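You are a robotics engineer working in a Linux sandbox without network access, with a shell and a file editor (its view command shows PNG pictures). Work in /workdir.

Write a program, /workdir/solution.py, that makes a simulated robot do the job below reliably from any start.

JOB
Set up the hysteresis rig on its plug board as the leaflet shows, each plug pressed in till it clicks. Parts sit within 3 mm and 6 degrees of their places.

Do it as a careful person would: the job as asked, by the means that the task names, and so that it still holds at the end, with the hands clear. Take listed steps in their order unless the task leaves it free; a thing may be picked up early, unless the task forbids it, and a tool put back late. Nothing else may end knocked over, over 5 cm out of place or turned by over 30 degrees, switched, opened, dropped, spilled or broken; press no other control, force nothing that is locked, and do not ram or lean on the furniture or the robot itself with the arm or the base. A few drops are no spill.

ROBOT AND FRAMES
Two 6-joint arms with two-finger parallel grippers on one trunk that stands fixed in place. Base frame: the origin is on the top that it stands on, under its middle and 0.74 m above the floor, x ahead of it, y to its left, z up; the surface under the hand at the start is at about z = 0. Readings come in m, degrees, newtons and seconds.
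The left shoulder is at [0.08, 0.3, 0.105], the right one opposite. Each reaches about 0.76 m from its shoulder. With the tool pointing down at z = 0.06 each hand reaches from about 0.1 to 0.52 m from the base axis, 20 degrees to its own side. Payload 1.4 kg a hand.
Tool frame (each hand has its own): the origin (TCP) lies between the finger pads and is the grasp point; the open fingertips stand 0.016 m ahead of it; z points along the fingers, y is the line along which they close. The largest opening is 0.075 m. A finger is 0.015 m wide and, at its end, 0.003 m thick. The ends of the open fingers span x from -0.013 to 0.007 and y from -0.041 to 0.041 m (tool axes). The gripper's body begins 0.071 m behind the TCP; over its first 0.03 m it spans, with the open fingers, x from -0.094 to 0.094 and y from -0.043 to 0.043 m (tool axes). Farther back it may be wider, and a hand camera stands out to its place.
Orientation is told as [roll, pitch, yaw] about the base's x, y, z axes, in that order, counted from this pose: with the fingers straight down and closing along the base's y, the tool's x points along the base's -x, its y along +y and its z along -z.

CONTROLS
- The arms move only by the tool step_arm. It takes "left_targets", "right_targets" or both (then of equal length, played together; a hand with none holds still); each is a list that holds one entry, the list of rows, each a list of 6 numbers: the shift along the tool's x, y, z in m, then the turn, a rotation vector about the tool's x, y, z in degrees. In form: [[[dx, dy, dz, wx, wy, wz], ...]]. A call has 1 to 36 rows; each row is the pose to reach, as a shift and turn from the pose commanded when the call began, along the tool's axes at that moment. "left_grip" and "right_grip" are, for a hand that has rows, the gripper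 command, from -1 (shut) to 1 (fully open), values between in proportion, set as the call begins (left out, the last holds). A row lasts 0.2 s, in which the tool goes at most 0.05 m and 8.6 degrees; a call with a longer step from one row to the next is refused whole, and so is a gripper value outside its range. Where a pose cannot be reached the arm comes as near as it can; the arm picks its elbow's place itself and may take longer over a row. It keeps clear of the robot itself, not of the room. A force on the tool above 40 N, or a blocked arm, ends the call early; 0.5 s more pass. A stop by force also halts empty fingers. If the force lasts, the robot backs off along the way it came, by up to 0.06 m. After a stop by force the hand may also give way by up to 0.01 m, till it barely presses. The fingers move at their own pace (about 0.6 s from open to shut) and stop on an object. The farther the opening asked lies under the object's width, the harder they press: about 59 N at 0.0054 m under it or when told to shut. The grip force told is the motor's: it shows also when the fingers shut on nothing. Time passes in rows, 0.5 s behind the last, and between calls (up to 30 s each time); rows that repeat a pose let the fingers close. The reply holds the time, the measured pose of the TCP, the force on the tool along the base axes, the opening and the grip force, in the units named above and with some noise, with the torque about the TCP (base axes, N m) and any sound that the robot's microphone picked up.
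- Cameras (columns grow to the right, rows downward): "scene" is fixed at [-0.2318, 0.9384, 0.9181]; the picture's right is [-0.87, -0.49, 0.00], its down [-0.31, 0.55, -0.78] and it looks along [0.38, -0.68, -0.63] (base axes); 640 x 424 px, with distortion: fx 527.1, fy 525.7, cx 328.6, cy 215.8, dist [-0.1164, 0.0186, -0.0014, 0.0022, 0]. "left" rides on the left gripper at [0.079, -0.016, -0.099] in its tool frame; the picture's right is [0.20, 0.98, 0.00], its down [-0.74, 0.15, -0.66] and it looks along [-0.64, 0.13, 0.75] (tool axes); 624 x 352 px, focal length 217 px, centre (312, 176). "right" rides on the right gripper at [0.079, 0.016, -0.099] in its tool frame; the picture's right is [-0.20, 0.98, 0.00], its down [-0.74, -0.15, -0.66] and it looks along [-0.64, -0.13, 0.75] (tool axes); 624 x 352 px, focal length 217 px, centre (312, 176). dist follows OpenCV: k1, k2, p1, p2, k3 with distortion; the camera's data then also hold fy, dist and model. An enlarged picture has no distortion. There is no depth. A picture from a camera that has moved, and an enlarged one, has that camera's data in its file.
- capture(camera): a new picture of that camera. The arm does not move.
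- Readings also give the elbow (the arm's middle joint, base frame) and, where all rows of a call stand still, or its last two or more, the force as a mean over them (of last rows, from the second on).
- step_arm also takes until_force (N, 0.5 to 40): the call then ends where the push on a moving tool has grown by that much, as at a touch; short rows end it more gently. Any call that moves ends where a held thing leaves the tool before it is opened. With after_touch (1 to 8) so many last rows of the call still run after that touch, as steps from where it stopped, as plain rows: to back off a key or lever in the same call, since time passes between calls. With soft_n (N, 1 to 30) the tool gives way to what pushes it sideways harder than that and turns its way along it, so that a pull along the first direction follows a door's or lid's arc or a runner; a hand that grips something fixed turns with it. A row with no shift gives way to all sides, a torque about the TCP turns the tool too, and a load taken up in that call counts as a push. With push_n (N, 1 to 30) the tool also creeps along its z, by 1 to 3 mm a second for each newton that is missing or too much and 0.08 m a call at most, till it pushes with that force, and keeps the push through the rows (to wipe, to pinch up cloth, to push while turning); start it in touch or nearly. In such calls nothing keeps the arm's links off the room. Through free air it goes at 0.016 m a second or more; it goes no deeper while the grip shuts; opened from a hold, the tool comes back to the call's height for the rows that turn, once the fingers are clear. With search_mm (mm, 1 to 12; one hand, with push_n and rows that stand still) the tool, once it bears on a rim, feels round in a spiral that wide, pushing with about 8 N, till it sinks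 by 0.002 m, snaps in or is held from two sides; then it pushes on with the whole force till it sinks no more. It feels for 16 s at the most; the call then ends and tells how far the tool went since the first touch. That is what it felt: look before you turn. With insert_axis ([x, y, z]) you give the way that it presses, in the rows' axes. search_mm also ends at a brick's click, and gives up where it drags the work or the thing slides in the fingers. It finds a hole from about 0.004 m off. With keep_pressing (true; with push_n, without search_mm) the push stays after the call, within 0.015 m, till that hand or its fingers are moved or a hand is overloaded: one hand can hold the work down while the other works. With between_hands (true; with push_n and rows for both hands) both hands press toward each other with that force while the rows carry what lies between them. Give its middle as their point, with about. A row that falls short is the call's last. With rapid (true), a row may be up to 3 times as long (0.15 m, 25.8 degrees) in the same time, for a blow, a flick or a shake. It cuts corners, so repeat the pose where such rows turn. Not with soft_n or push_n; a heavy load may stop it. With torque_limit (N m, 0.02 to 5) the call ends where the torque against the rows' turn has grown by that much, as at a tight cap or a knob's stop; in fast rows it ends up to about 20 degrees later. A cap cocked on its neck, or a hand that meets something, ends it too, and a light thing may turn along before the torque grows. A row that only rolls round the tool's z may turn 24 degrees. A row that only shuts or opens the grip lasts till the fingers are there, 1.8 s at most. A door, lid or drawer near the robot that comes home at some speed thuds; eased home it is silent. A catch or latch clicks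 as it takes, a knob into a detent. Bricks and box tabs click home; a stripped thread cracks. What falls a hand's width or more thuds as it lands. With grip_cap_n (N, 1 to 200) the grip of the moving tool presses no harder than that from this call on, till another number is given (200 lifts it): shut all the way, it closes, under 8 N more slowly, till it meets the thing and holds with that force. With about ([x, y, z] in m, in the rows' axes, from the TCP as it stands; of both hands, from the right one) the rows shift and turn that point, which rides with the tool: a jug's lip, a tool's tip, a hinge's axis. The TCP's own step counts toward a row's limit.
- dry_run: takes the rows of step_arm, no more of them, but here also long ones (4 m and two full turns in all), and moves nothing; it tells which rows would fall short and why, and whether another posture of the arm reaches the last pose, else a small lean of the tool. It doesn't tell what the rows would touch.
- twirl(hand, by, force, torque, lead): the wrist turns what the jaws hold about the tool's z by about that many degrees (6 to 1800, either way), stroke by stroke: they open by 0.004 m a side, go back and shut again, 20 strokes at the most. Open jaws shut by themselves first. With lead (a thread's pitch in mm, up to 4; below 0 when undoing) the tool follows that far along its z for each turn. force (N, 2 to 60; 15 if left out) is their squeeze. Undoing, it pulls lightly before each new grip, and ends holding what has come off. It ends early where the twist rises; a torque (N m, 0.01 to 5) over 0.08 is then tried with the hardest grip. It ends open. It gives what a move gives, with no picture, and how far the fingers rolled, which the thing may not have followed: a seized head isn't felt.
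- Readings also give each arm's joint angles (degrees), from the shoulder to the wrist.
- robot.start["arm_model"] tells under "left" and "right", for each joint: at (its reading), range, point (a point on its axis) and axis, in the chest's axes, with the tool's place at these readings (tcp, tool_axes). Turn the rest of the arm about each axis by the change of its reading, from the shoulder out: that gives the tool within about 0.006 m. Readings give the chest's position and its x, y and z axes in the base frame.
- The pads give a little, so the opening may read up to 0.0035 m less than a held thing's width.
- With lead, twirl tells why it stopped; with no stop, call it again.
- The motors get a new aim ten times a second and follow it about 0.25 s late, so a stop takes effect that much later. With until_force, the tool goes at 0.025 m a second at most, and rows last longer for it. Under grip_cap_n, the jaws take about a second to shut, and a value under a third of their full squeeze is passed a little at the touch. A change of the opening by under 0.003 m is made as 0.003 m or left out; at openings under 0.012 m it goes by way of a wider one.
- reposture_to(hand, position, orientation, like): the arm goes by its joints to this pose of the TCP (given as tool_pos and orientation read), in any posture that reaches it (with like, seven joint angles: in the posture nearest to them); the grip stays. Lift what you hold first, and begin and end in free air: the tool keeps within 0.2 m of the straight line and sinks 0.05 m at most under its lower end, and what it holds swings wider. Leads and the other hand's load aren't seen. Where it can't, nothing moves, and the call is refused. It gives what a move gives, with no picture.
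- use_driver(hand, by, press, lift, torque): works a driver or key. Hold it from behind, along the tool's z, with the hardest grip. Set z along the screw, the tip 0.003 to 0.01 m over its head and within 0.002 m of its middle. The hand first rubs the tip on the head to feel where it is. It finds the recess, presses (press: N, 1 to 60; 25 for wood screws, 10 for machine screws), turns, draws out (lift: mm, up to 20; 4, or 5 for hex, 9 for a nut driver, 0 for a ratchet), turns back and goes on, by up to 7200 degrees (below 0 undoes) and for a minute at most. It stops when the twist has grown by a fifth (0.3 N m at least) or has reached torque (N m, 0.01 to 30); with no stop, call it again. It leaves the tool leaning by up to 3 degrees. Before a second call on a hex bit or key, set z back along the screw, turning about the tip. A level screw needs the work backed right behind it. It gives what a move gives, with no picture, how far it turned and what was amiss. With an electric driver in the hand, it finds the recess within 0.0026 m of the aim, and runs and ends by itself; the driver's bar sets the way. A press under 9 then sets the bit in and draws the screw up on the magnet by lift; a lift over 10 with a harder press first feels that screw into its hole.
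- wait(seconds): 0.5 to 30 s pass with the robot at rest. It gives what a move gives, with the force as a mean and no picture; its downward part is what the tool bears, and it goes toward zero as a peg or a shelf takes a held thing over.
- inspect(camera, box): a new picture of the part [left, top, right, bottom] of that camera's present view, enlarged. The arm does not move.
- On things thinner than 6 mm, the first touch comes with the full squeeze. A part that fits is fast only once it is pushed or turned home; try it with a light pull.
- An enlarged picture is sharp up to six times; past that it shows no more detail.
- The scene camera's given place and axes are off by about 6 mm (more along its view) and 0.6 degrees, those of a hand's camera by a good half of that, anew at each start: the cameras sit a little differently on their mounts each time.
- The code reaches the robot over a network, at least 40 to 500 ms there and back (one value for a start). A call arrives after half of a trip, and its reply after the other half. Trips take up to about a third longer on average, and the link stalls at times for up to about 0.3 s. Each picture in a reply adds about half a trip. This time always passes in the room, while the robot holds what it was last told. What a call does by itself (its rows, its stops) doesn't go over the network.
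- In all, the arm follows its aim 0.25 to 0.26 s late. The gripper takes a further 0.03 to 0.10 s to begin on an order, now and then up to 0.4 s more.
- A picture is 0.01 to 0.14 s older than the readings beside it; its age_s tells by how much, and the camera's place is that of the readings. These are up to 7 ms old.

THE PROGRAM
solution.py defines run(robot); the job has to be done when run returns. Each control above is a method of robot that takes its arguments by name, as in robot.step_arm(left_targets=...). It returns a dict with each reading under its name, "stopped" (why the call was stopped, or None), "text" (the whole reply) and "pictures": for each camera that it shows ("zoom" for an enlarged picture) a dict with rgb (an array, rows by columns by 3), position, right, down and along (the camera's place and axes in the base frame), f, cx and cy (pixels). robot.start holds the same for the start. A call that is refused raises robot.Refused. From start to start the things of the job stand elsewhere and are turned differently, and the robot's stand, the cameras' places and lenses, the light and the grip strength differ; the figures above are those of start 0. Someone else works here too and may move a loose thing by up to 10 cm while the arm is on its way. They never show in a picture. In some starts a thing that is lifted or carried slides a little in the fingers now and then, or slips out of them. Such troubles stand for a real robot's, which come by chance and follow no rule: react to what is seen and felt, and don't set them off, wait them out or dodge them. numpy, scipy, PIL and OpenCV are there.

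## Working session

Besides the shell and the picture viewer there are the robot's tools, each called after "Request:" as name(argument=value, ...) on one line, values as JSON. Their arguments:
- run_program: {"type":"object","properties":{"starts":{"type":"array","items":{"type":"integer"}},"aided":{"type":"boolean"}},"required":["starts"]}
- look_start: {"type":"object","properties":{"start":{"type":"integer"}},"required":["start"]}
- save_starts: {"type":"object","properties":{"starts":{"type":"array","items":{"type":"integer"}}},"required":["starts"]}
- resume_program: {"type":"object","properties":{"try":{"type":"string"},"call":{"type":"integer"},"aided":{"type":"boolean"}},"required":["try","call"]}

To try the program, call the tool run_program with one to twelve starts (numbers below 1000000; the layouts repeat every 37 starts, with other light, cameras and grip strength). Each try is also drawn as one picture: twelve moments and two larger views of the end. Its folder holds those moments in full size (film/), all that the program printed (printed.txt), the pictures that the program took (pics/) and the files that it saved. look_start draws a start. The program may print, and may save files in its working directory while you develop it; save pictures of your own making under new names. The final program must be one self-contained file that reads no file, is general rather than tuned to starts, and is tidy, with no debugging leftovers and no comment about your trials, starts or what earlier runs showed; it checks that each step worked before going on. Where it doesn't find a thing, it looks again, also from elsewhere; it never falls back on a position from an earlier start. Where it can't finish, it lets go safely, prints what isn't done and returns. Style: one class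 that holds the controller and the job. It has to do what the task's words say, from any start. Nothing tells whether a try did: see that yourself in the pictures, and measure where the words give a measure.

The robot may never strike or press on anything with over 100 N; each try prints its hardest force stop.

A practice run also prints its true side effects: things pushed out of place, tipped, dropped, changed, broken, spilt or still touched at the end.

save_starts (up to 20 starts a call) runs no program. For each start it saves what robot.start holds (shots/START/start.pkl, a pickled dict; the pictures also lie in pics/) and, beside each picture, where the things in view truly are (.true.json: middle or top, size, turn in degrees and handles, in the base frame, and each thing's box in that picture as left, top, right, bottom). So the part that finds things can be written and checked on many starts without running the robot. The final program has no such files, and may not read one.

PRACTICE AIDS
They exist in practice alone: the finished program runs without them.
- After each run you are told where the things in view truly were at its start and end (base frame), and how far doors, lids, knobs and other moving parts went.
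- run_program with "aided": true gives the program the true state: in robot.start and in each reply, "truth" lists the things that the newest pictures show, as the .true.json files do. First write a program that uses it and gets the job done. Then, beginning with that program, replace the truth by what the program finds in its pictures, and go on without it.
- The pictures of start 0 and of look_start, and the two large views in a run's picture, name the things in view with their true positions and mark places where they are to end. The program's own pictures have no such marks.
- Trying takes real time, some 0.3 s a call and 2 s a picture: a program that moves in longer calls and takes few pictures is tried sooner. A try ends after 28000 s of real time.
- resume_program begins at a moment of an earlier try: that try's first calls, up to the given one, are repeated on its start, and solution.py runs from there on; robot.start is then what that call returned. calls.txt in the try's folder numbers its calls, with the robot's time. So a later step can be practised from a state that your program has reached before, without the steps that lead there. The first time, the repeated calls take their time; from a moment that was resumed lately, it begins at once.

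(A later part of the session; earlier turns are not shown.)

```bash
cd /workdir && cat src/a_geom.py src/b_shapes.py
```

```text
"""Sets up the hysteresis rig on its plug board.

Poses are 4 x 4 matrices in the table's frame, in metres; shapes are written in millimetres and angles in degrees.
"""
import itertools
from types import SimpleNamespace as Record

import cv2
import numpy as np
from scipy.spatial import ConvexHull
from scipy.spatial.transform import Rotation

MM = 1e-3
DEG = np.pi / 180
HANDS = ("left", "right")
SIDE = {"left": 1, "right": -1}
OTHER = {"left": "right", "right": "left"}


# ---------------------------------------------------------------- poses

def shift(x=0.0, y=0.0, z=0.0):
    pose = np.eye(4)
    pose[:3, 3] = x, y, z
    return pose


def turn(axis, degrees):
    """Rotation about axis 0, 1 or 2; an array of angles gives an array of poses."""
    angle = np.asarray(degrees, float) * DEG
    pose = np.zeros(angle.shape + (4, 4))
    i, j = (axis + 1) % 3, (axis + 2) % 3
    pose[..., axis, axis] = pose[..., 3, 3] = 1
    pose[..., i, i] = pose[..., j, j] = np.cos(angle)
    pose[..., j, i] = np.sin(angle)
    pose[..., i, j] = -np.sin(angle)
    return pose


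def inverse(pose):
    return np.linalg.inv(pose)


def pose_of(twist):
    """Pose from a shift and a rotation vector."""
    pose = shift(*twist[:3])
    pose[:3, :3] = cv2.Rodrigues(np.array(twist[3:], float))[0]
    return pose


def twist_of(pose):
    return np.r_[pose[:3, 3], Rotation.from_matrix(pose[:3, :3]).as_rotvec()]


def apart(a, b):
    """Distance and angle between two poses."""
    twist = twist_of(inverse(a) @ b)
    return np.linalg.norm(twist[:3]), np.linalg.norm(twist[3:]) / DEG


def carry(pose, points):
    return points @ np.swapaxes(pose[..., :3, :3], -1, -2) + pose[..., None, :3, 3]


def unit(vectors):
    return vectors / (np.linalg.norm(vectors, axis=-1, keepdims=True) + 1e-12)


def stiffness(millimetres, degrees):
    """Information matrix of a pose from its standard deviations, given for all axes or for each."""
    return np.diag(np.r_[np.ones(3) * millimetres * MM, np.ones(3) * degrees * DEG] ** -2.0)


def loosened(information, slack):
    """What is left of a measurement's information when its viewpoint has this slack (an information matrix)."""
    return information - information @ np.linalg.solve(information + slack, information)


DOWN = turn(1, 180)


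# ---------------------------------------------------------------- the arms

UPPER_ARM, FOREARM, FOREARM_BEND, WRIST, HAND, CRANK = 0.264, 0.2523, 13.77, 0.0739, 0.1666, 0.043
JOINT_LOW = np.array([-100, -85, 8, -88, -88, -118.0])
JOINT_HIGH = np.array([100, 110, 170, 88, 88, 118.0])
LINK_MASSES = ((1, 1.2, 0.13), (2, 1.0, 0.125), (3, 0.45, 0.06), (4, 0.4, 0.03), (5, 0.7, 0.075))


def arm_root(hand):
    return np.array([0.06, 0.3 * SIDE[hand], 0.105])


def link_poses(hand, joints):
    """Poses of the six links and of the tool."""
    q = np.moveaxis(np.asarray(joints, float), -1, 0)
    steps = (shift(*arm_root(hand)) @ turn(2, q[0]), shift(x=0.02) @ turn(1, q[1]),
             shift(z=UPPER_ARM) @ turn(1, q[2] - FOREARM_BEND), shift(z=FOREARM) @ turn(1, q[3] + FOREARM_BEND),
             shift(z=WRIST) @ turn(0, q[4]), turn(2, -q[5]), shift(CRANK, 0, HAND))
    return list(itertools.accumulate(steps, np.matmul))


def forward(hand, joints):
    return link_poses(hand, joints)[-1]


def backward(hand, tool):
    """Joint angles for one tool pose or many; NaN where the arm is too short."""
    wrist = tool[..., :3, 3] - HAND * tool[..., :3, 2] - CRANK * tool[..., :3, 0] - arm_root(hand)
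    swing = np.arctan2(wrist[..., 1], wrist[..., 0]) / DEG
    local = turn(2, -swing) @ tool
    lean = -np.arcsin(np.clip(local[..., 1, 2], -1, 1)) / DEG
    pitch = np.arctan2(local[..., 0, 2], local[..., 2, 2]) % (2 * np.pi)
    rest = turn(0, -lean) @ turn(1, -pitch / DEG) @ local
    roll = -np.arctan2(rest[..., 1, 0], rest[..., 0, 0]) / DEG
    out = np.hypot(wrist[..., 0], wrist[..., 1]) - 0.02 - WRIST * np.sin(pitch)
    up = wrist[..., 2] - WRIST * np.cos(pitch)
    cosine = (out ** 2 + up ** 2 - UPPER_ARM ** 2 - FOREARM ** 2) / (2 * UPPER_ARM * FOREARM)
    bend = np.arccos(np.where(abs(cosine) < 1, cosine, np.nan))
    shoulder = (np.arctan2(out, up) - np.arctan2(FOREARM * np.sin(bend), UPPER_ARM + FOREARM * np.cos(bend))) / DEG
    elbow = bend / DEG + FOREARM_BEND
    return np.stack([swing, shoulder, elbow, pitch / DEG - shoulder - elbow, lean, roll], -1)


def joint_room(joints):
    """Degrees left to the nearest joint limit; a nearly straight elbow counts as one."""
    room = np.minimum(joints - JOINT_LOW, JOINT_HIGH - joints)
    room[..., 2] = np.minimum(room[..., 2], joints[..., 2] - FOREARM_BEND - 14)
    return np.nan_to_num(room.min(-1), nan=-99)


def gravity_torques(hand, joints):
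    links = link_poses(hand, joints)
    torques = np.zeros(np.shape(joints))
    for joint, column in ((1, 1), (2, 1), (3, 1), (4, 0)):
        axis = links[joint][..., :3, column]
        for link, mass, along in LINK_MASSES[joint - 1:]:
            lever = links[link][..., :3, 3] + along * links[link][..., :3, 2] - links[joint][..., :3, 3]
            torques[..., joint] += 9.81 * mass * (axis[..., 1] * lever[..., 0] - axis[..., 0] * lever[..., 1])
    return torques


# ---------------------------------------------------------------- shapes

TABLE_COLOUR = np.array([0.86, 1.0, 0.945])
# Tones are redness, yellowness and brightness, once the camera's colour cast is taken out.
PALETTE = {"table": [(-0.14, -0.02, 0.78), (-0.14, -0.02, 0.55), (-0.15, 0, 0.36)],
           "white": [(0, 0.01, 1), (0, 0, 0.75), (0.01, 0.02, 0.56), (0.07, 0.13, 0.55)],
           "dark": [(-0.01, -0.03, 0.15), (-0.03, -0.06, 0.38), (0.1, 0.2, 0.16), (-0.09, 0, 0.2), (0.04, 0.08, 0.27)],
           "wood": [(0.12, 0.26, 0.92), (0.17, 0.36, 0.85), (0.17, 0.36, 0.6), (0.16, 0.33, 0.4)],
           "yellow": [(0.1, 0.6, 0.85), (0.14, 0.9, 0.8), (0.2, 1.3, 0.6), (0.12, 0.8, 0.45), (0.22, 1.1, 0.45)],
           "orange": [(0.45, 0.55, 0.9), (0.58, 0.8, 0.85), (0.67, 1, 0.6), (0.56, 0.75, 0.5), (0.38, 0.53, 0.5), (0.42, 0.5, 0.25)],
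           "green": [(-0.4, 0.05, 0.7), (-0.65, 0.1, 0.5), (-0.45, 0.27, 0.3), (-0.4, 0.1, 0.35)],
           "red": [(0.6, 0.28, 0.85), (0.85, 0.47, 0.75), (1, 0.6, 0.55), (0.72, 0.42, 0.4)],
           "blue": [(-0.22, -0.45, 0.8), (-0.4, -0.75, 0.75), (-0.3, -0.6, 0.35)]}
LABEL = {name: index for index, name in enumerate([*PALETTE, "unseen", "metal", "paper"])}
CORNERS = np.array(list(itertools.product((-1, 1), repeat=3)), float)
OUTLINE, CREASE, DARK_INSIDE, DARK_LINE = range(4)


def convex(points):
    """A convex solid as its corners and outward planes."""
    points = np.array(points, float)
    return Record(corners=points, planes=np.unique(ConvexHull(points).equations.round(6), axis=0))


def placed(solids, pose):
    back = inverse(pose)
    return [Record(corners=carry(pose, s.corners), planes=s.planes @ back) for s in solids]


def clearance(points, solids):
    """How far each point lies outside of the nearest solid (a lower bound, negative inside)."""
    result = np.full(points.shape[:-1], 1.0)
    low, high = points.reshape(-1, 3).min(0) - 0.03, points.reshape(-1, 3).max(0) + 0.03
    for solid in solids:
        a, b = solid.corners.min(0), solid.corners.max(0)
        if (a > high).any() or (b < low).any():
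            continue
        near = ((points > a - 0.03) & (points < b + 0.03)).all(-1)
        result[near] = np.minimum(result[near], (points[near] @ solid.planes[:, :3].T + solid.planes[:, 3]).max(-1))
    return result


def hidden(eye, points, solids, margin=0.0, short=0.0):
    """Which points cannot be seen from the eye; the solids grow by margin and the sight lines stop short."""
    result = np.zeros(len(points), bool)
    rays = points - eye
    length = np.linalg.norm(rays, axis=1)
    rays = rays / length[:, None]
    for solid in solids:
        middle = solid.corners.mean(0)
        radius = np.linalg.norm(solid.corners - middle, axis=1).max() + 2 * max(margin, 0)
        along = rays @ (middle - eye)
        near = np.flatnonzero(((middle - eye) @ (middle - eye) - along ** 2 < radius ** 2)
                              & (along - radius < length) & ~result)
        if len(near):
            height = solid.planes[:, :3] @ eye + solid.planes[:, 3] - margin
            slope = rays[near] @ solid.planes[:, :3].T + 1e-12
            enter = np.where(slope < 0, -height / slope, 0.004).max(1)
            leave = np.where(slope > 0, -height / slope, 9).min(1)
            result[near] = enter < np.minimum(leave, length[near] - short)
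    return result


def stroke(path, kind, step=4.0):
    """Marks along a printed line or colour border; the dark side of a border is on the left."""
    marks = []
    for a, b in zip(np.array(path[:-1], float), np.array(path[1:], float)):
        count = max(1, round(np.linalg.norm(b - a) / step))
        marks += [np.r_[(a + (b - a) * (i + 0.5) / count) * MM, unit(b - a), kind] for i in range(count)]
    return marks


def dot(x, y, z, radius):
    return [np.r_[np.array([x + radius * np.cos(a), y + radius * np.sin(a), z]) * MM, -np.sin(a), np.cos(a), 0, DARK_INSIDE]
            for a in np.arange(8) * np.pi / 4]


def spread_out(points, count):
    """The indices of so many of the points, as far from one another as can be."""
    chosen, distance = [], np.full(len(points), 9.0)
    for _ in range(count):
        chosen.append(distance.argmax())
        distance = np.minimum(distance, np.linalg.norm(points - points[chosen[-1]], axis=1))
    return np.array(chosen)


def build(blocks, marks=(), step=2.5, probed_above=-99):
    """A shape from blocks (x0, x1, y0, y1, z0, z1, edge radius, colour) and marks printed on faces that look up."""
    spans = np.sort(np.array([b[:6] for b in blocks], float).reshape(-1, 3, 2), axis=2) * MM
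    middles, halves = spans.mean(2), (spans[..., 1] - spans[..., 0]) / 2
    solids = [convex(m + h * CORNERS) for m, h in zip(middles, halves)]
    edges, colours = [], []
    for middle, half, block in zip(middles, halves, blocks):
        radius = block[6] * MM
        for axis, s, t in itertools.product(range(3), (-1, 1), (-1, 1)):
            along, a, b = np.eye(3)[axis], s * np.eye(3)[(axis + 1) % 3], t * np.eye(3)[(axis + 2) % 3]
            length = 2 * (half[axis] - radius)
            count = round(length / (step * MM))
            for i in range(count):
                point = middle + (a + b) * half + along * length * ((i + 0.5) / count - 0.5)
                probes = point + 0.2 * MM * np.array([a - b, b - a, a + b])
                if (abs(probes[:, None] - middles) < halves).all(2).any():
                    continue
                edges.append(np.r_[point - (a + b) * radius, along, a, b, radius])
                colours.append(LABEL[block[7]])
    edges, colours = np.array(edges), np.array(colours)
    outward = edges[:, 6:9] + edges[:, 9:12]
    skin = edges[:, :3] + outward * edges[:, 12:]
    plain = colours == colours[0]
    probes = np.flatnonzero(plain & (skin[:, 2] > probed_above * MM))
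    probes = probes[spread_out(skin[probes], 36)]
    return Record(solids=solids, edges=edges, colours=colours, marks=np.array(marks).reshape(-1, 7), skin=skin,
                  outline=np.concatenate([skin[spread_out(skin, 70)]] + [s.corners for s in solids]),
                  inner=skin[probes] - outward[probes] * 1.5 * MM, outer=skin[probes] + outward[probes] * 3.5 * MM,
                  half=np.ptp(skin[plain], axis=0) / 2, middle=(skin[plain].min(0) + skin[plain].max(0)) / 2)


BOARD_TOP, BLOCK_TOP, TRAY_TOP = 26, 20, 8
SOCKETS = {"link": [(-92, 40), (92, 40), (-60, -52), (0, -52), (60, -52)],
           "white": [(-140, 40)], "yellow": [(-120, -52)], "orange": [(140, 40)], "green": [(120, -52)]}
COILS = {"red": -34, "blue": 34}
CRADLE_Y = 40
BLOCK_SOCKETS = list(itertools.product((-52, 0, 52), (-66, 0, 66)))


def board_shape():
    z = BOARD_TOP
    blocks = [(-165, 165, -95, 95, 10, z, 0, "white")]
    wires = [[(-116, -61.5), (-64, -61.5)], [(-56, -61.5), (-4, -61.5)], [(4, -42.5), (56, -42.5)], [(64, -61.5), (116, -61.5)]]
    marks = []
    for s in (-1, 1):
        blocks += [(s * 44.7, s * 49.5, 24.5, 55.5, z, 38, 0, "dark"), (s * 14, s * 44.7, 24.5, 29.3, z, 38, 0, "dark"),
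                   (s * 14, s * 44.7, 50.7, 55.5, z, 38, 0, "dark")]
        wires += [[(s * x, y) for x, y in wire] for wire in (
            [(140, 54), (140, 72), (157, 72), (157, -15), (120, -15), (120, -38)], [(88, 49.5), (56, 49.5)],
            [(136, 30.5), (96, 30.5)], [(34, 18), (34, -5), (60, -5), (60, -38)])]
    for wire in wires:
        marks += stroke([(x, y, z) for x, y in wire], DARK_LINE)
    for x, y in sum(SOCKETS.values(), []):
        marks += dot(x, y - 9.5, z, 2.1) + dot(x, y + 9.5, z, 2.1)
    return build(blocks, marks, step=5)


def block_shape():
    marks = [m for x, y in BLOCK_SOCKETS for d in (-9.5, 9.5) for m in dot(x, y + d, BLOCK_TOP, 2.3)]
    return build([(-85, 85, -105, 105, 0, BLOCK_TOP, 1, "wood")], marks, step=5)


def plug_shape(colour):
    pins = [(-2, 2, y - 2, y + 2, -14, 0, 1.9, "metal") for y in (-9.5, 9.5)]
    bar = [(-1.15, 1.15, -10.8, 10.8, 27.8, 28.05, 0, "white")] if colour == "dark" else []
    return build([(-8.87, 8.87, -17.9, 17.9, 0, 27.8, 2.3, colour)] + pins + bar, step=2)


def coil_shape(colour):
    blocks = []
    for z0, z1, outer, tint in ((-20, -16.6, 21.5, colour), (-16.6, 16.6, 20.3, "metal"), (16.6, 20, 21.5, colour)):
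        for s in (-1, 1):
            blocks += [(-outer, outer, s * 10.6, s * outer, z0, z1, 0, tint), (s * 10.6, s * outer, -10.6, 10.6, z0, z1, 0, tint)]
    return build(blocks, probed_above=19)


def core_shape():
    return build([(-44, 44, -10, 10, 0, 20, 0.4, "dark")] + [(s * 24, s * 44, -10, 10, 20, 70, 0.4, "dark") for s in (-1, 1)])


def yoke_shape():
    blocks = [(-44, 44, -10, 10, 0, 20, 0.4, "dark")]
    for s in (-1, 1):
        blocks += [(s * 44, s * 47.8, -13.8, 13.8, -7, 12, 0.7, "dark")]
        blocks += [(s * 26, s * 44, t * 10, t * 13.8, -7, 12, 0.7, "dark") for t in (-1, 1)]
    return build(blocks)


def leaflet_shape():
    lines = [[(x, -145, 0), (x, 118, 0)] for x in (-103, -2, 100)] + [[(-203, y, 0), (200, y, 0)] for y in (-13.5, 118.5)]
    return build([(-212, 212, -152.5, 152.5, -4, 0, 0, "white")], sum((stroke(line, DARK_LINE, 12) for line in lines), []), step=8)


SHAPES = {"board": board_shape(), "leaflet": leaflet_shape(), "block": block_shape(), "tray": build([(-85, 85, -105, 105, 0, TRAY_TOP, 2.8, "wood")], step=5),
          "link": plug_shape("dark"), "core": core_shape(), "yoke": yoke_shape(),
          **{colour: plug_shape(colour) for colour in ("white", "yellow", "orange", "green")},
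          **{colour: coil_shape(colour) for colour in ("red", "blue")}}


def finger_solids(side):
    """A finger whose pad lies at y = 0, from its cross-sections (z, back edge, thickness)."""
    sections = ((16, -5, 3), (-14, -32, 8), (-38, -57, 17.5), (-53, -94, 23), (-69, -94, 25))
    return [convex([np.array([x, side * y, z]) * MM for z, back, thick in pair for x in (back, 7) for y in (0, thick)])
            for pair in zip(sections, sections[1:])]


def cuboid(x0, x1, y0, y1, z0, z1):
    return convex(np.array(list(itertools.product((x0, x1), (y0, y1), (z0, z1)))) * MM)


FINGERS = {side: finger_solids(side) for side in (-1, 1)}
PALM = [cuboid(-94, 7, -43, 43, -90, -60), cuboid(-94, -14, -29, 29, -195, -90)]
CAMERA_PLACE = {hand: np.array([79.05, -16.4 * s, -99.45]) * MM for hand, s in SIDE.items()}
CAMERA = {hand: [cuboid(68, 97, -16 * s - 14, -16 * s + 14, -123, -94)] for hand, s in SIDE.items()}
STALK = {hand: [cuboid(-14, 68, -8 * s - 12, -8 * s + 12, -124, -104)] for hand, s in SIDE.items()}


def gripper_solids(width):
    return placed(FINGERS[-1], shift(y=-width / 2)) + placed(FINGERS[1], shift(y=width / 2)) + PALM
```

```bash
cd /workdir && cat /tmp/m2.py; cat dev/off.py; cat dev/t21.py; cat dev/dbg.py; ls runs | tail -30
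```

```text
exec(open('/workdir/dev/off.py').read())
print(snaps('038_start14'))
r=loadsnap('038_start14',snaps('038_start14')[-1]);part=next(p for p in r.loose_parts() if p.kind=='link');print(part.pose,r.arms['right'].offset)
maps=r.maps(part);G=GRASPS['link'];arm=r.arms['right'];tools=part.pose@G.tool;down=-tools[:,2,2]
J=joints_for(arm,tools);room=joint_room(J);ok=(down>.49)&(room>0)
print((down>.49).sum(),ok.sum())
for k in np.flatnonzero(ok):
    pts=gripper_points('right',G.width[k]+.005);P=carry(tools[k],pts);hr=P[:,2]-heights_at(maps.tight,P)
    Js=joints_for(arm,np.array([tools[k],shift(z=.03)@tools[k],tools[k]@shift(z=-BACK_OFF)]))
    if G.cost[k]<.1 or G.cost[k]==1: print(G.width[k],G.cost[k],tools[k][:3,2],tools[k][:3,0],J[k].round(),joint_room(Js).round(),'head',(hr.min()*1000).round(),(P[hr.argmin()]*1000).round(),off_itself('right',np.nan_to_num(Js),pts))
exec(open('/workdir/dev/rl.py').read())
import zlib,io
NAMES=dict(NAMES,**{k:k for k in PART_COUNTS})
class Off(HysteresisRig):
    def __init__(self): pass
    def trace(self,*a,**k): pass
    trace_move=trace_view=trace_fit=trace_parts=trace
def snaps(run): return sorted(int(f.split('_')[-1][:-2]) for f in glob.glob(rundir(run)+'/snap_*.z'))
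def loadsnap(run,call):
    r=Off();vars(r).update(pickle.loads(zlib.decompress(open(f'{rundir(run)}/snap_{call}.z','rb').read())));return r
def first_snap(run,kind):
    """the first transfer snapshot at which this kind is picked"""
    last=None
    for l in open(rundir(run)+'/trace.txt'):
        w=l.split()
        if len(w)>3 and w[1]=='SNAP' and w[3]=='transfer': last=int(w[2])
        if len(w)>2 and w[1]=='pick' and w[2]==kind: return last
exec(open('/workdir/dev/off.py').read())
# drop a part at random and see whether there is a plan
kind=sys.argv[1];rng=np.random.default_rng(int(sys.argv[2]));runs=['035_start0','035_start1','035_start3','037_start9','037_start10','037_start13','037_start15','037_start18','037_start8','034_start2','034_start6']
for it in range(int(sys.argv[3])):
    run=runs[it%len(runs)];c=first_snap(run,kind)
    if c is None: continue
    r=loadsnap(run,c);r.shunned=[];r.stations={};part=next(p for p in r.loose_parts() if p.kind==kind);goal=next(g for g in r.goals() if g.kind==kind and not g.part)
    a,b=middle_of(part),(r.slabs['board']@goal.pose)[:3,3];h=r.heights(part);sh=SHAPES[kind]
    while True:
        up=rng.choice([1,2,3,4,5] if kind in SOCKETS else [0,1,4,5] if kind in('core','yoke') else [0,2,3,4,5])
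        pose=turn(2,rng.uniform(0,360))@UPRIGHTS[up]@shift(*-sh.middle);pose[:2,3]+=(a+rng.random()*(b-a))[:2]+rng.normal(0,.03,2)
        pts=carry(pose,sh.skin);cells=((pts[:,:2]-MAP_LOW)/MM).astype(int);g=np.maximum(h,r.cloth)[cells[:,0],cells[:,1]]
        if np.ptp(g)<1e-4 and g[0]<.027: pose[2,3]+=g[0]-pts[:,2].min();break
    part.pose,part.on=pose,None;t=time.time();near=clearance(carry(pose,sh.skin)[carry(pose,sh.skin)[:,2]>g[0]+.006],solids_of({},r.standing(part))).min()
    try: p=r.best_plan([goal]);res=f'{p.cost:.1f} {p.hand[0]}'
    except RuntimeError as e: res='NONE'
    print(run[-7:],kind,'up',up,(middle_of(part)*1000).round().astype(int),f'near {min(near,.03)*1000:.0f}',res,f'{time.time()-t:.0f}s',flush=True)


import pickle, time, traceback, zlib, base64
np.set_printoptions(suppress=True, linewidth=200, precision=1)
def dd(A, B): return np.r_[(B[:3,3]-A[:3,3])*1000, Rotation.from_matrix(B[:3,:3]@A[:3,:3].T).as_rotvec()/DEG]
def fmt(v):
    if isinstance(v, np.ndarray) and v.shape == (4, 4): return f"{(v[:3,3]*1000).round().astype(int)} z{v[:3,2]} x{v[:3,0]}"
    if isinstance(v, (float, np.floating)): return f"{v:.3g}"
    if isinstance(v, list): return str(np.array(v))
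    return str(v)
class Counted:
    def __init__(self, robot): self.r, self.start, self.Refused, self.n = robot, robot.start, robot.Refused, 0
    def __getattr__(self, name):
        def call(**kw):
            reply = getattr(self.r, name)(**kw); self.n += 1; return reply
        return call
RESUME = None
class Debug(HysteresisRig):
    def __init__(self, robot):
        self.out = open('trace.txt', 'w'); self.views = []; self.states = []; robot = Counted(robot)
        if RESUME:
            vars(self).update(pickle.loads(zlib.decompress(base64.b85decode(RESUME)))); self.robot = robot; robot.n = self.calls; self.resumed = True; self.snapshot('resume')
        else: HysteresisRig.__init__(self, robot); self.steps = self.steps[FIRST_STEP:]
    def save(self, tag):
        self.calls = self.robot.n
        d = {k: v for k, v in vars(self).items() if k not in ('robot', 'out', 'views', 'states')}; d['reply'] = {k: v for k, v in self.reply.items() if k not in ('pictures', 'truth')}
        d['lens'] = {h: {**l, 'rgb': np.zeros(l['rgb'].shape, 'u1')} for h, l in self.lens.items()}
        open(f'snap_{self.calls}.z', 'wb').write(zlib.compress(pickle.dumps(d), 1)); print(f"{self.reply['time']:.0f} SNAP {self.calls} {tag}", file=self.out)
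    def transfer(self, goals): self.save('transfer'); return HysteresisRig.transfer(self, goals)
    def insert(self, place, *a): self.place = place; self.save('insert'); return HysteresisRig.insert(self, place, *a)
    def survey(self):
        if vars(self).pop('resumed', False): return
        self.save('survey'); return HysteresisRig.survey(self)
    def recover(self):
        if 'resumed' not in vars(self): HysteresisRig.recover(self)
    def trace(self, *tags, **values):
        print(f"{self.reply['time']:.0f}", *tags, *(f"{k}={fmt(v)}" for k, v in values.items()), file=self.out, flush=True)
        if tags[0] in ('pick', 'place', 'TROUBLE'): self.snapshot(tags[0])
        if tags[0] == 'TROUBLE' and (STOP_AT and sum(s['tag'] == 'TROUBLE' for s in self.states) >= STOP_AT): raise KeyboardInterrupt
    def snapshot(self, tag):
        self.states.append(dict(tag=tag, time=self.reply['time'], views=len(self.views), errors=self.errors, slabs=dict(self.slabs), mounts=self.mounts, cast=self.cast, joints=dict(self.joints), width=dict(self.width),
            parts=[dict(kind=p.kind, pose=p.pose, on=p.on, merit=p.merit, goal=next((i for i, g in enumerate(self.goals()) if g.part is p), None), held=bool(self.held and self.held.part is p)) for p in self.parts],
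            held=self.held and {k: v for k, v in vars(self.held).items() if k != 'part'}, cloth=cv2.imencode('.png', (self.cloth*1000).astype('u1'))[1], shunned=list(self.shunned)))
    def trace_move(self, hand, rows, touching, options):
        r = self.reply; extra = ' | '.join(l for l in r['text'].split('\n') if l and not l.startswith(('left_', 'right_', 'chest', 'time', 'left joints', 'right joints')))
        self.trace('  move', hand[0], rows, 'T'*touching, dd(self.aim[hand], self.read[hand]), 'F', np.array(r[hand+'_force']), f"w{self.width[hand]*1000:.1f}", r['stopped'] or '', extra[:200])
    def trace_view(self, view):
        view.index = len(self.views)
        if not view.whole and len(self.slabs): self.trace('  pict', view.index, view.hand[0], dd(self.aim[view.hand], self.read[view.hand]))
        self.views.append(dict(hand=view.hand, joints=view.joints, f=view.f, centre=view.centre, pose=view.pose, whole=view.whole, width=self.width[view.hand], tool=self.tool(view.hand), fits=[], time=self.reply['time'], state=len(self.states)))
    def trace_fit(self, view, kind, pose, found, obstacles, tag=''):
        self.views[view.index]['fits'].append(dict(kind=kind, before=pose, pose=found.pose, score=found.score, tag=tag, obstacles=[s.corners.astype('f4') for s in obstacles]))
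        m = shift(*SHAPES[kind].middle) if kind in NAMES else inverse(pose) @ shift(*self.tool(view.hand)[:2, 3], pose[2, 3])
        self.trace(' fit', view.index, tag, kind, f"{found.score:.2f} n{found.count:.0f} c{found.share:.2f}", dd(pose @ m, found.pose @ m))
    def trace_parts(self):
        self.trace('parts', *(f"{p.kind}{'^'*bool(p.on)}:{p.merit:.2f}{(middle_of(p)*1000).round().astype(int)}" for p in self.parts)); self.snapshot('parts')
STOP_AT = 4
FIRST_STEP = 0
def run(robot):
    rig = Debug(robot)
    try: globals().get('experiment', Debug.work)(rig)
    except KeyboardInterrupt: print('stopped for debugging')
    except Exception: traceback.print_exc(limit=-4); print(traceback.format_exc(), file=rig.out)
    finally:
        rig.snapshot('end'); rig.out.close(); pickle.dump(dict(views=rig.views, states=rig.states), open('log.pkl', 'wb'))
        print('done', sum(bool(g.home) for g in rig.goals()), 'cpu', round(time.process_time()))
032_start6
033_start1
034_start1
034_start2
034_start5
034_start6
035_start0
035_start1
035_start3
035_start4
035_start5
035_start7
036_start8
037_start10
037_start13
037_start15
037_start18
037_start8
037_start9
038_start11
038_start12
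038_start14
038_start16
038_start17
038_start19
038_start20
038_start21
038_start22
038_start23
038_start24
```

```bash
cd /workdir && cat src/c_vision.py src/d_calib.py
```

```text
# ---------------------------------------------------------------- pictures and colours

TONE_LOW, TONE_STEP, TONE_COUNT = np.array([-1, -1.2, 0]), np.array([0.02, 0.04, 0.04]), (115, 75, 32)


def label_table():
    tones = TONE_LOW + TONE_STEP * (np.moveaxis(np.indices(TONE_COUNT), 0, -1) + 0.5)
    distances = [np.min([(((tones - tone) / (0.06, 0.09, 0.14)) ** 2).sum(-1) for tone in own], 0) for own in PALETTE.values()]
    return np.argmin(distances, 0).astype(np.uint8)


LABEL_TABLE = label_table()


def labelled(rgb, cast, gain=1.0):
    colours = cv2.GaussianBlur(rgb.astype(np.float32), (0, 0), 1.0) / cast.astype(np.float32)
    colours *= 0.8 / max(np.percentile(colours[::4, ::4].max(2), 88), 120)
    red, green, blue = np.moveaxis(np.log(colours + 0.04), 2, 0)
    tones = red - green, (red + green) / 2 - blue, gain * colours.max(2)
    return LABEL_TABLE[tuple(np.clip((tone - low) / step, 0, count - 1).astype(int)
                             for tone, low, step, count in zip(tones, TONE_LOW, TONE_STEP, TONE_COUNT))]


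def colour_cast(views):
    """The camera's cast, from the commonest greenish colour where the table is."""
    spots = np.mgrid[0.1:0.5:0.01, -0.5:0.5:0.01, 0:1].reshape(3, -1).T
    colours = []
    for view in views:
        pixels, depth = project(view, carry(inverse(view.pose), spots))
        colours.append(sample(view.blurred, pixels[None])[0, in_picture(view, pixels) & (depth > 0.1)])
    colours = np.concatenate(colours) + 1.0
    ratios = (colours / colours[:, 1:2])[colours[:, 1] > 100]
    ratios = ratios[(abs(ratios - TABLE_COLOUR) < 0.13).all(1)]
    trials = ratios[::len(ratios) // 200 + 1]
    near = abs(ratios - trials[:, None]).max(2) < 0.02
    return ratios[near[near.sum(1).argmax()]].mean(0) / TABLE_COLOUR


def paint(view, solids, margin):
    """Marks the pixels that these solids cover as unseen."""
    mask = np.zeros_like(view.labels)
    for solid in solids:
        pixels, depth = project(view, carry(inverse(view.pose), solid.corners))
        if depth.min() > 0.02:
            cv2.fillConvexPoly(mask, cv2.convexHull(pixels.round().astype(np.int32)), 1)
    size = 2 * round(margin * view.f / 0.12) + 1
    view.labels[cv2.dilate(mask, np.ones((size, size), np.uint8)) > 0] = LABEL["unseen"]


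def lit_for(view, shape):
    """The view as it is labelled for this shape: a bright thing may lie in the hand's shadow."""
    return view if shape.colours[0] == LABEL["dark"] else Record(**{**vars(view), "labels": view.pale})


def labels_at(view, pixels):
    height, width = view.labels.shape
    column, row = np.moveaxis(np.clip(pixels, -1, 9999).round().astype(int), -1, 0)
    inside = (column >= 0) & (column < width) & (row >= 0) & (row < height)
    return np.where(inside, view.labels[row % height, column % width], LABEL["unseen"])


# ---------------------------------------------------------------- fitting shapes to pictures

GRAZING = 0.22  # A face seen flatter than this mirrors what lies behind it, so that its far edge does not show.
SWELLING = 0.15 * MM


def project(view, points):
    """Pixels and depths of points given in the camera's frame."""
    depth = np.maximum(points[..., 2], 1e-3)
    return points[..., :2] / depth[..., None] * view.f + view.centre, depth


def sample(image, pixels):
    flat = pixels.reshape(-1, pixels.shape[-2], 2).astype(np.float32)
    values = cv2.remap(image, flat, None, cv2.INTER_LINEAR, borderMode=cv2.BORDER_REPLICATE)
    return values.reshape(pixels.shape[:-1] + image.shape[2:])


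def in_picture(view, pixels, border=3):
    return (pixels > border).all(-1) & (pixels < np.array(view.image.shape[1::-1]) - 1 - border).all(-1)


def features(view, shape, pose, obstacles):
    """The edges and marks of a shape that this view shows: points, directions, outward normals (shape's frame), kinds."""
    relative = inverse(view.pose) @ pose
    eye = inverse(relative)[:3, 3]
    point, along, a, b, radius = np.split(shape.edges, (3, 6, 9, 12), axis=1)
    sight = unit(eye - point)
    face_a, face_b = (sight * a).sum(1), (sight * b).sum(1)
    outline = face_a * face_b < 0
    normal = unit(np.cross(along, sight))
    normal *= np.sign((normal * (a + b)).sum(1, keepdims=True))
    crease = unit(a * np.where(face_a < GRAZING, 4, 1)[:, None] + b * np.where(face_b < GRAZING, 4, 1)[:, None])
    point = point + radius * np.where(outline[:, None], normal, crease)
    keep = np.maximum(face_a, face_b) > GRAZING
    marks = shape.marks[unit(eye - shape.marks[:, :3])[:, 2] > 0.3]
    found = Record(point=np.r_[point[keep], marks[:, :3]], along=np.r_[along[keep], marks[:, 3:6]],
                   normal=np.r_[normal[keep], np.cross(marks[:, 3:6], (0, 0, 1))],
                   kind=np.r_[np.where(outline, OUTLINE, CREASE)[keep], marks[:, 6]],
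                   colour=np.r_[shape.colours[keep], np.full(len(marks), shape.colours[0])])
    pixels, depth = project(view, carry(relative, found.point))
    keep = in_picture(view, pixels) & (depth > 0.03)
    beside = found.point + found.normal * 0.3 * MM * (found.kind == OUTLINE)[:, None]
    keep[keep] = ~hidden(eye, beside[keep], shape.solids, -0.1 * MM, 3 * MM * (radius.max() > 0))
    keep[keep] = ~hidden(view.pose[:3, 3], carry(pose, found.point[keep]), obstacles, 0.7 * MM, 4 * MM)
    return Record(**{name: values[keep] for name, values in vars(found).items()})


def match(view, found, relative, reach):
    """Looks for each feature within reach of where it should be: where it is, across which direction, and how clearly."""
    pixels, depth = project(view, carry(relative, found.point))
    tangent = unit(project(view, carry(relative, found.point + found.along * 0.1 * MM))[0] - pixels)
    across = tangent[:, ::-1] * (1, -1)
    outward = project(view, carry(relative, found.point + found.normal * 0.1 * MM))[0] - pixels
    across *= np.where((across * outward).sum(1) < 0, -1, 1)[:, None]
    span = max(2.0, reach * view.f / np.median(depth))
    step = max(0.6, span / 12)
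    count = int(np.ceil(span / step))
    offsets = np.arange(-count - 4, count + 5) * step
    line = pixels[:, None] + offsets[:, None] * across[:, None]
    image = view.image if step < 1.5 else view.blurred
    profile = sum(sample(image, line + k * max(step, 1) * tangent[:, None]) / 765 for k in (-1, 0, 1))
    grey = profile.mean(2)
    level = 2 * grey.mean(1, keepdims=True) + 0.25
    slope = (profile[:, 4:-2] - profile[:, 2:-4]) / level[..., None]
    kind = found.kind[:, None]
    response = np.where(kind == DARK_LINE, (np.minimum(grey[:, :-6], grey[:, 6:]) * 0.5 + (grey[:, :-6] + grey[:, 6:]) / 4
                                            - grey[:, 3:-3]) / level,
                        np.where(kind == DARK_INSIDE, slope.mean(2), np.sqrt((slope ** 2).mean(2))))
    strength = response[:, 1:-1] * ((response[:, 1:-1] >= response[:, :-2]) & (response[:, 1:-1] > response[:, 2:]))
    strength = np.maximum(strength, 0)
    alike = labels_at(view, line) == found.colour[:, None]
    plain = (found.kind != OUTLINE)[:, None] | (found.colour == LABEL["metal"])[:, None]
    inside, outside = alike[:, :-8] | plain, alike[:, 8:] & ~plain
    preference = np.where(inside, np.where(outside, 0.4, 1), 0.15)
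    best = (np.sqrt(strength * preference) * np.exp(-0.5 * (offsets[4:-4] / span) ** 2)).argmax(1)
    rows = np.arange(len(best))
    low, peak, high = (response[rows, best + k] for k in range(3))
    offset = offsets[4:-4][best] + step * np.clip((high - low) / (2 * (2 * peak - low - high) + 1e-9), -0.5, 0.5)
    pixels = pixels + offset[:, None] * across
    around = (labels_at(view, pixels + 30 * outward) == found.colour) & (labels_at(view, pixels - 80 * outward) == found.colour)
    fitting = np.where(found.kind >= DARK_INSIDE, 0.1 + 0.9 * around, 0.4 + 0.6 * inside[rows, best])
    clear = np.clip((strength[rows, best] - 0.008) / 0.03, 0, 1) * in_picture(view, pixels, 1) * fitting
    return Record(point=found.point, pixel=pixels, across=across, clear=clear, edge=found.kind <= CREASE,
                  weight=np.where((found.kind == CREASE) | (found.colour == LABEL["metal"]), 0.4, 1.0))


def normal_equations(view, matches, relative, tolerance):
    """Information, gradient and share of agreeing matches for a small motion of the shape in its own frame."""
    camera = carry(relative, matches.point)
    pixels, depth = project(view, camera)
    scale = depth / view.f
    error = ((matches.pixel - pixels) * matches.across).sum(1) * scale
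    push = np.c_[matches.across, -(matches.across * camera[:, :2]).sum(1) / depth] @ relative[:3, :3]
    jacobian = np.c_[push, np.cross(matches.point, push)]
    noise = np.hypot(0.15 * MM, 0.3 * scale)
    agree = matches.clear * np.maximum(0, 1 - (error / np.maximum(tolerance, 4 * noise)) ** 2) ** 2
    weight = agree * matches.weight / noise ** 2 * min(1, 40 / len(error))
    # Light and blur move all of a shape's edges in or out alike, so its size tells little about its distance.
    common = weight * matches.edge / np.sqrt(weight @ matches.edge + SWELLING ** -2)
    weighted = jacobian.T * weight - np.outer(common @ jacobian, common)
    return weighted @ jacobian, weighted @ error, agree @ matches.weight, matches.weight.sum()


def fit(views, shape, pose, prior, reaches, obstacles=(), slack=None, anchor=None):
    """Moves a shape until its edges lie on those of the pictures.

    prior is the information about the anchor pose (the first pose if none is given), reaches are the search ranges
    of the rounds in millimetres, and slack is the information about each view's own pose.
    """
    anchor = pose if anchor is None else anchor
    information, agreeing, total, seen_from = np.zeros((6, 6)), 0, 0, None
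    tracks = [Record(view=view, back=inverse(view.pose), play=np.zeros(6)) for view in views]
    for reach in reaches:
        if seen_from is None or apart(seen_from, pose)[0] > 2 * MM or apart(seen_from, pose)[1] > 3:
            seen_from = pose
            for track in tracks:
                track.found = features(track.view, shape, pose, list(obstacles) + track.view.obstacles)
            showing = [track for track in tracks if len(track.found.point) > 5]
        for track in showing:
            track.matches = match(track.view, track.found, track.back @ pose @ pose_of(track.play), reach * MM)
        for tolerance in (1.4, 0.7):
            information, gradient, agreeing, total = np.zeros((6, 6)), np.zeros(6), 0, 0
            for track in showing:
                h, g, good, count = normal_equations(track.view, track.matches, track.back @ pose @ pose_of(track.play),
                                                     tolerance * reach * MM)
                if slack is not None:
                    track.h, track.g = h, g + h @ track.play
                    h, g = loosened(h, slack), track.g - h @ np.linalg.solve(h + slack, track.g)
                information, gradient, agreeing, total = information + h, gradient + g, agreeing + good, total + count
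            step = np.linalg.solve(information + prior, gradient + prior @ twist_of(inverse(pose) @ anchor))
            pose = pose @ pose_of(step)
            for track in showing if slack is not None else ():
                track.play = np.linalg.solve(track.h + slack, track.g - track.h @ step)
    return Record(pose=pose, information=information, count=total, score=agreeing / (total + 5))


def adjoint(pose):
    """Takes a small motion from the pose's own frame to the frame that it is given in."""
    rotation = pose[:3, :3]
    return np.block([[rotation, np.cross(pose[:3, 3], rotation.T).T], [np.zeros((3, 3)), rotation]])


def colour_share(views, shape, pose, obstacles):
    """How much of the shape's visible surface has the shape's colour, and on how many points that rests."""
    points, own, count = carry(pose, shape.inner), 0, 0
    for view in views:
        labels = labels_at(view, project(view, carry(inverse(view.pose), points))[0])
        seen = (labels != LABEL["unseen"]) & ~hidden(view.pose[:3, 3], points, obstacles)
        seen &= ~hidden(view.pose[:3, 3], points, placed(shape.solids, pose), short=6 * MM)
        own, count = own + (labels[seen] == shape.colours[0]).sum(), count + seen.sum()
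    return own / max(count, 1), count


def refit(view, shape, pose, frame, millimetres, degrees, obstacles, rng):
    """The best fit in one view near a pose that is known to so much along and about the frame's axes."""
    view, local = lit_for(view, shape), inverse(frame) @ pose
    information = stiffness(millimetres, degrees)
    prior = adjoint(local).T @ information @ adjoint(local)
    reach = np.clip(1.5 * np.max(millimetres), 2, 6)

    def merit(trial):
        """The fewer edges show, the likelier they are to fit somewhere else by chance."""
        step = twist_of(inverse(pose) @ trial.pose)
        return trial.score - (0.002 + 0.5 / (trials[0].count + 10)) * step @ prior @ step

    trials = [fit([view], shape, pose, prior, (reach, 0.6 * reach, 1.5, 1), obstacles)]
    while len(trials) < (6 if max(map(merit, trials)) > 0.6 else 30):
        start = frame @ pose_of(rng.normal(0, 1.1, 6) * np.diag(information) ** -0.5) @ local
        trials.append(fit([view], shape, start, prior, (min(reach, 3), 2, 1.5, 1), obstacles, anchor=pose))
    found = max(trials, key=merit)
    found.share = colour_share([view], shape, found.pose, obstacles)[0]
    found.merit = merit(found) + 0.3 * found.share
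    return found


# ---------------------------------------------------------------- where the hands truly are

STAND_SPREAD = np.r_[5 * MM, 5 * MM, 5 * MM, 1.5 * DEG, 1.5 * DEG, 0.5 * DEG]
OFFSET_SPREAD = 2.0
SAG, SAG_SPREAD = np.array([0, 0.05, 0.06, 0.22, 0.9, 0]), np.array([0, 0.04, 0.05, 0.2, 0.5, 0])
MOUNT_SPREAD = np.r_[4 * MM, 4 * MM, 5 * MM, 0.35 * DEG, 0.35 * DEG, 0.35 * DEG]
ERROR_COUNT = 42


def arm_errors(errors, hand):
    """The stand's pose, the joints' offsets and sag, and the camera's shift, from errors counted in their spreads."""
    own = errors[6 + 18 * HANDS.index(hand):]
    return Record(hand=hand, stand=pose_of(errors[:6] * STAND_SPREAD), offset=own[:6] * OFFSET_SPREAD,
                  sag=SAG + own[6:12] * SAG_SPREAD, mount=pose_of(own[12:18] * MOUNT_SPREAD))


def true_links(arm, joints):
    """Where the links and the tool truly are at these joint readings."""
    return [arm.stand @ link for link in link_poses(arm.hand, joints + arm.offset + arm.sag * gravity_torques(arm.hand, joints))]


def true_tool(arm, joints):
    return true_links(arm, joints)[-1]


def joints_for(arm, tool):
    """The joint readings at which the tool truly has this pose."""
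    joints = backward(arm.hand, inverse(arm.stand) @ tool) - arm.offset
    return joints - arm.sag * gravity_torques(arm.hand, joints)


def calibrate(errors, slabs, sightings, mounts):
    """The errors and the slabs' places that best explain the sightings of the slabs."""
    names = list(slabs)
    groups = []
    for hand, name in itertools.product(HANDS, names):
        own = [s for s in sightings if (s.hand, s.name) == (hand, name)]
        if own:
            groups.append((hand, name, *(np.array([getattr(s, key) for s in own]) for key in ("joints", "seen", "root"))))

    def places(x):
        return {name: slabs[name] @ shift(*step[:2] * 0.1) @ turn(2, step[2] * 20)
                for name, step in zip(names, x[ERROR_COUNT:].reshape(-1, 3))}

    def misses(x):
        arms, place, result = {hand: arm_errors(x, hand) for hand in HANDS}, places(x), []
        for hand, name, joints, seen, root in groups:
            miss = inverse(place[name]) @ true_tool(arms[hand], joints) @ mounts[hand] @ arms[hand].mount @ seen
            twist = np.c_[miss[:, :3, 3], (miss - miss.swapaxes(1, 2))[:, (2, 0, 1), (1, 2, 0)] / 2]
            result.append((root @ twist[..., None])[..., 0])
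        return np.concatenate(result)

    x = np.r_[errors, np.zeros(3 * len(names))]
    for bound in (300, 30, 10, 5, 4, 4):
        miss = misses(x)
        weight = np.repeat(1 / (1 + (miss ** 2).sum(1) / bound ** 2), 6)
        jacobian = np.stack([(misses(x + step) - miss).ravel() * 1e3 for step in np.eye(len(x)) * 1e-3], 1)
        x = x - np.linalg.solve((jacobian.T * weight) @ jacobian + np.eye(len(x)), jacobian.T @ (weight * miss.ravel()) + x)
    return x[:ERROR_COUNT], places(x), np.linalg.norm(misses(x), axis=1)
```

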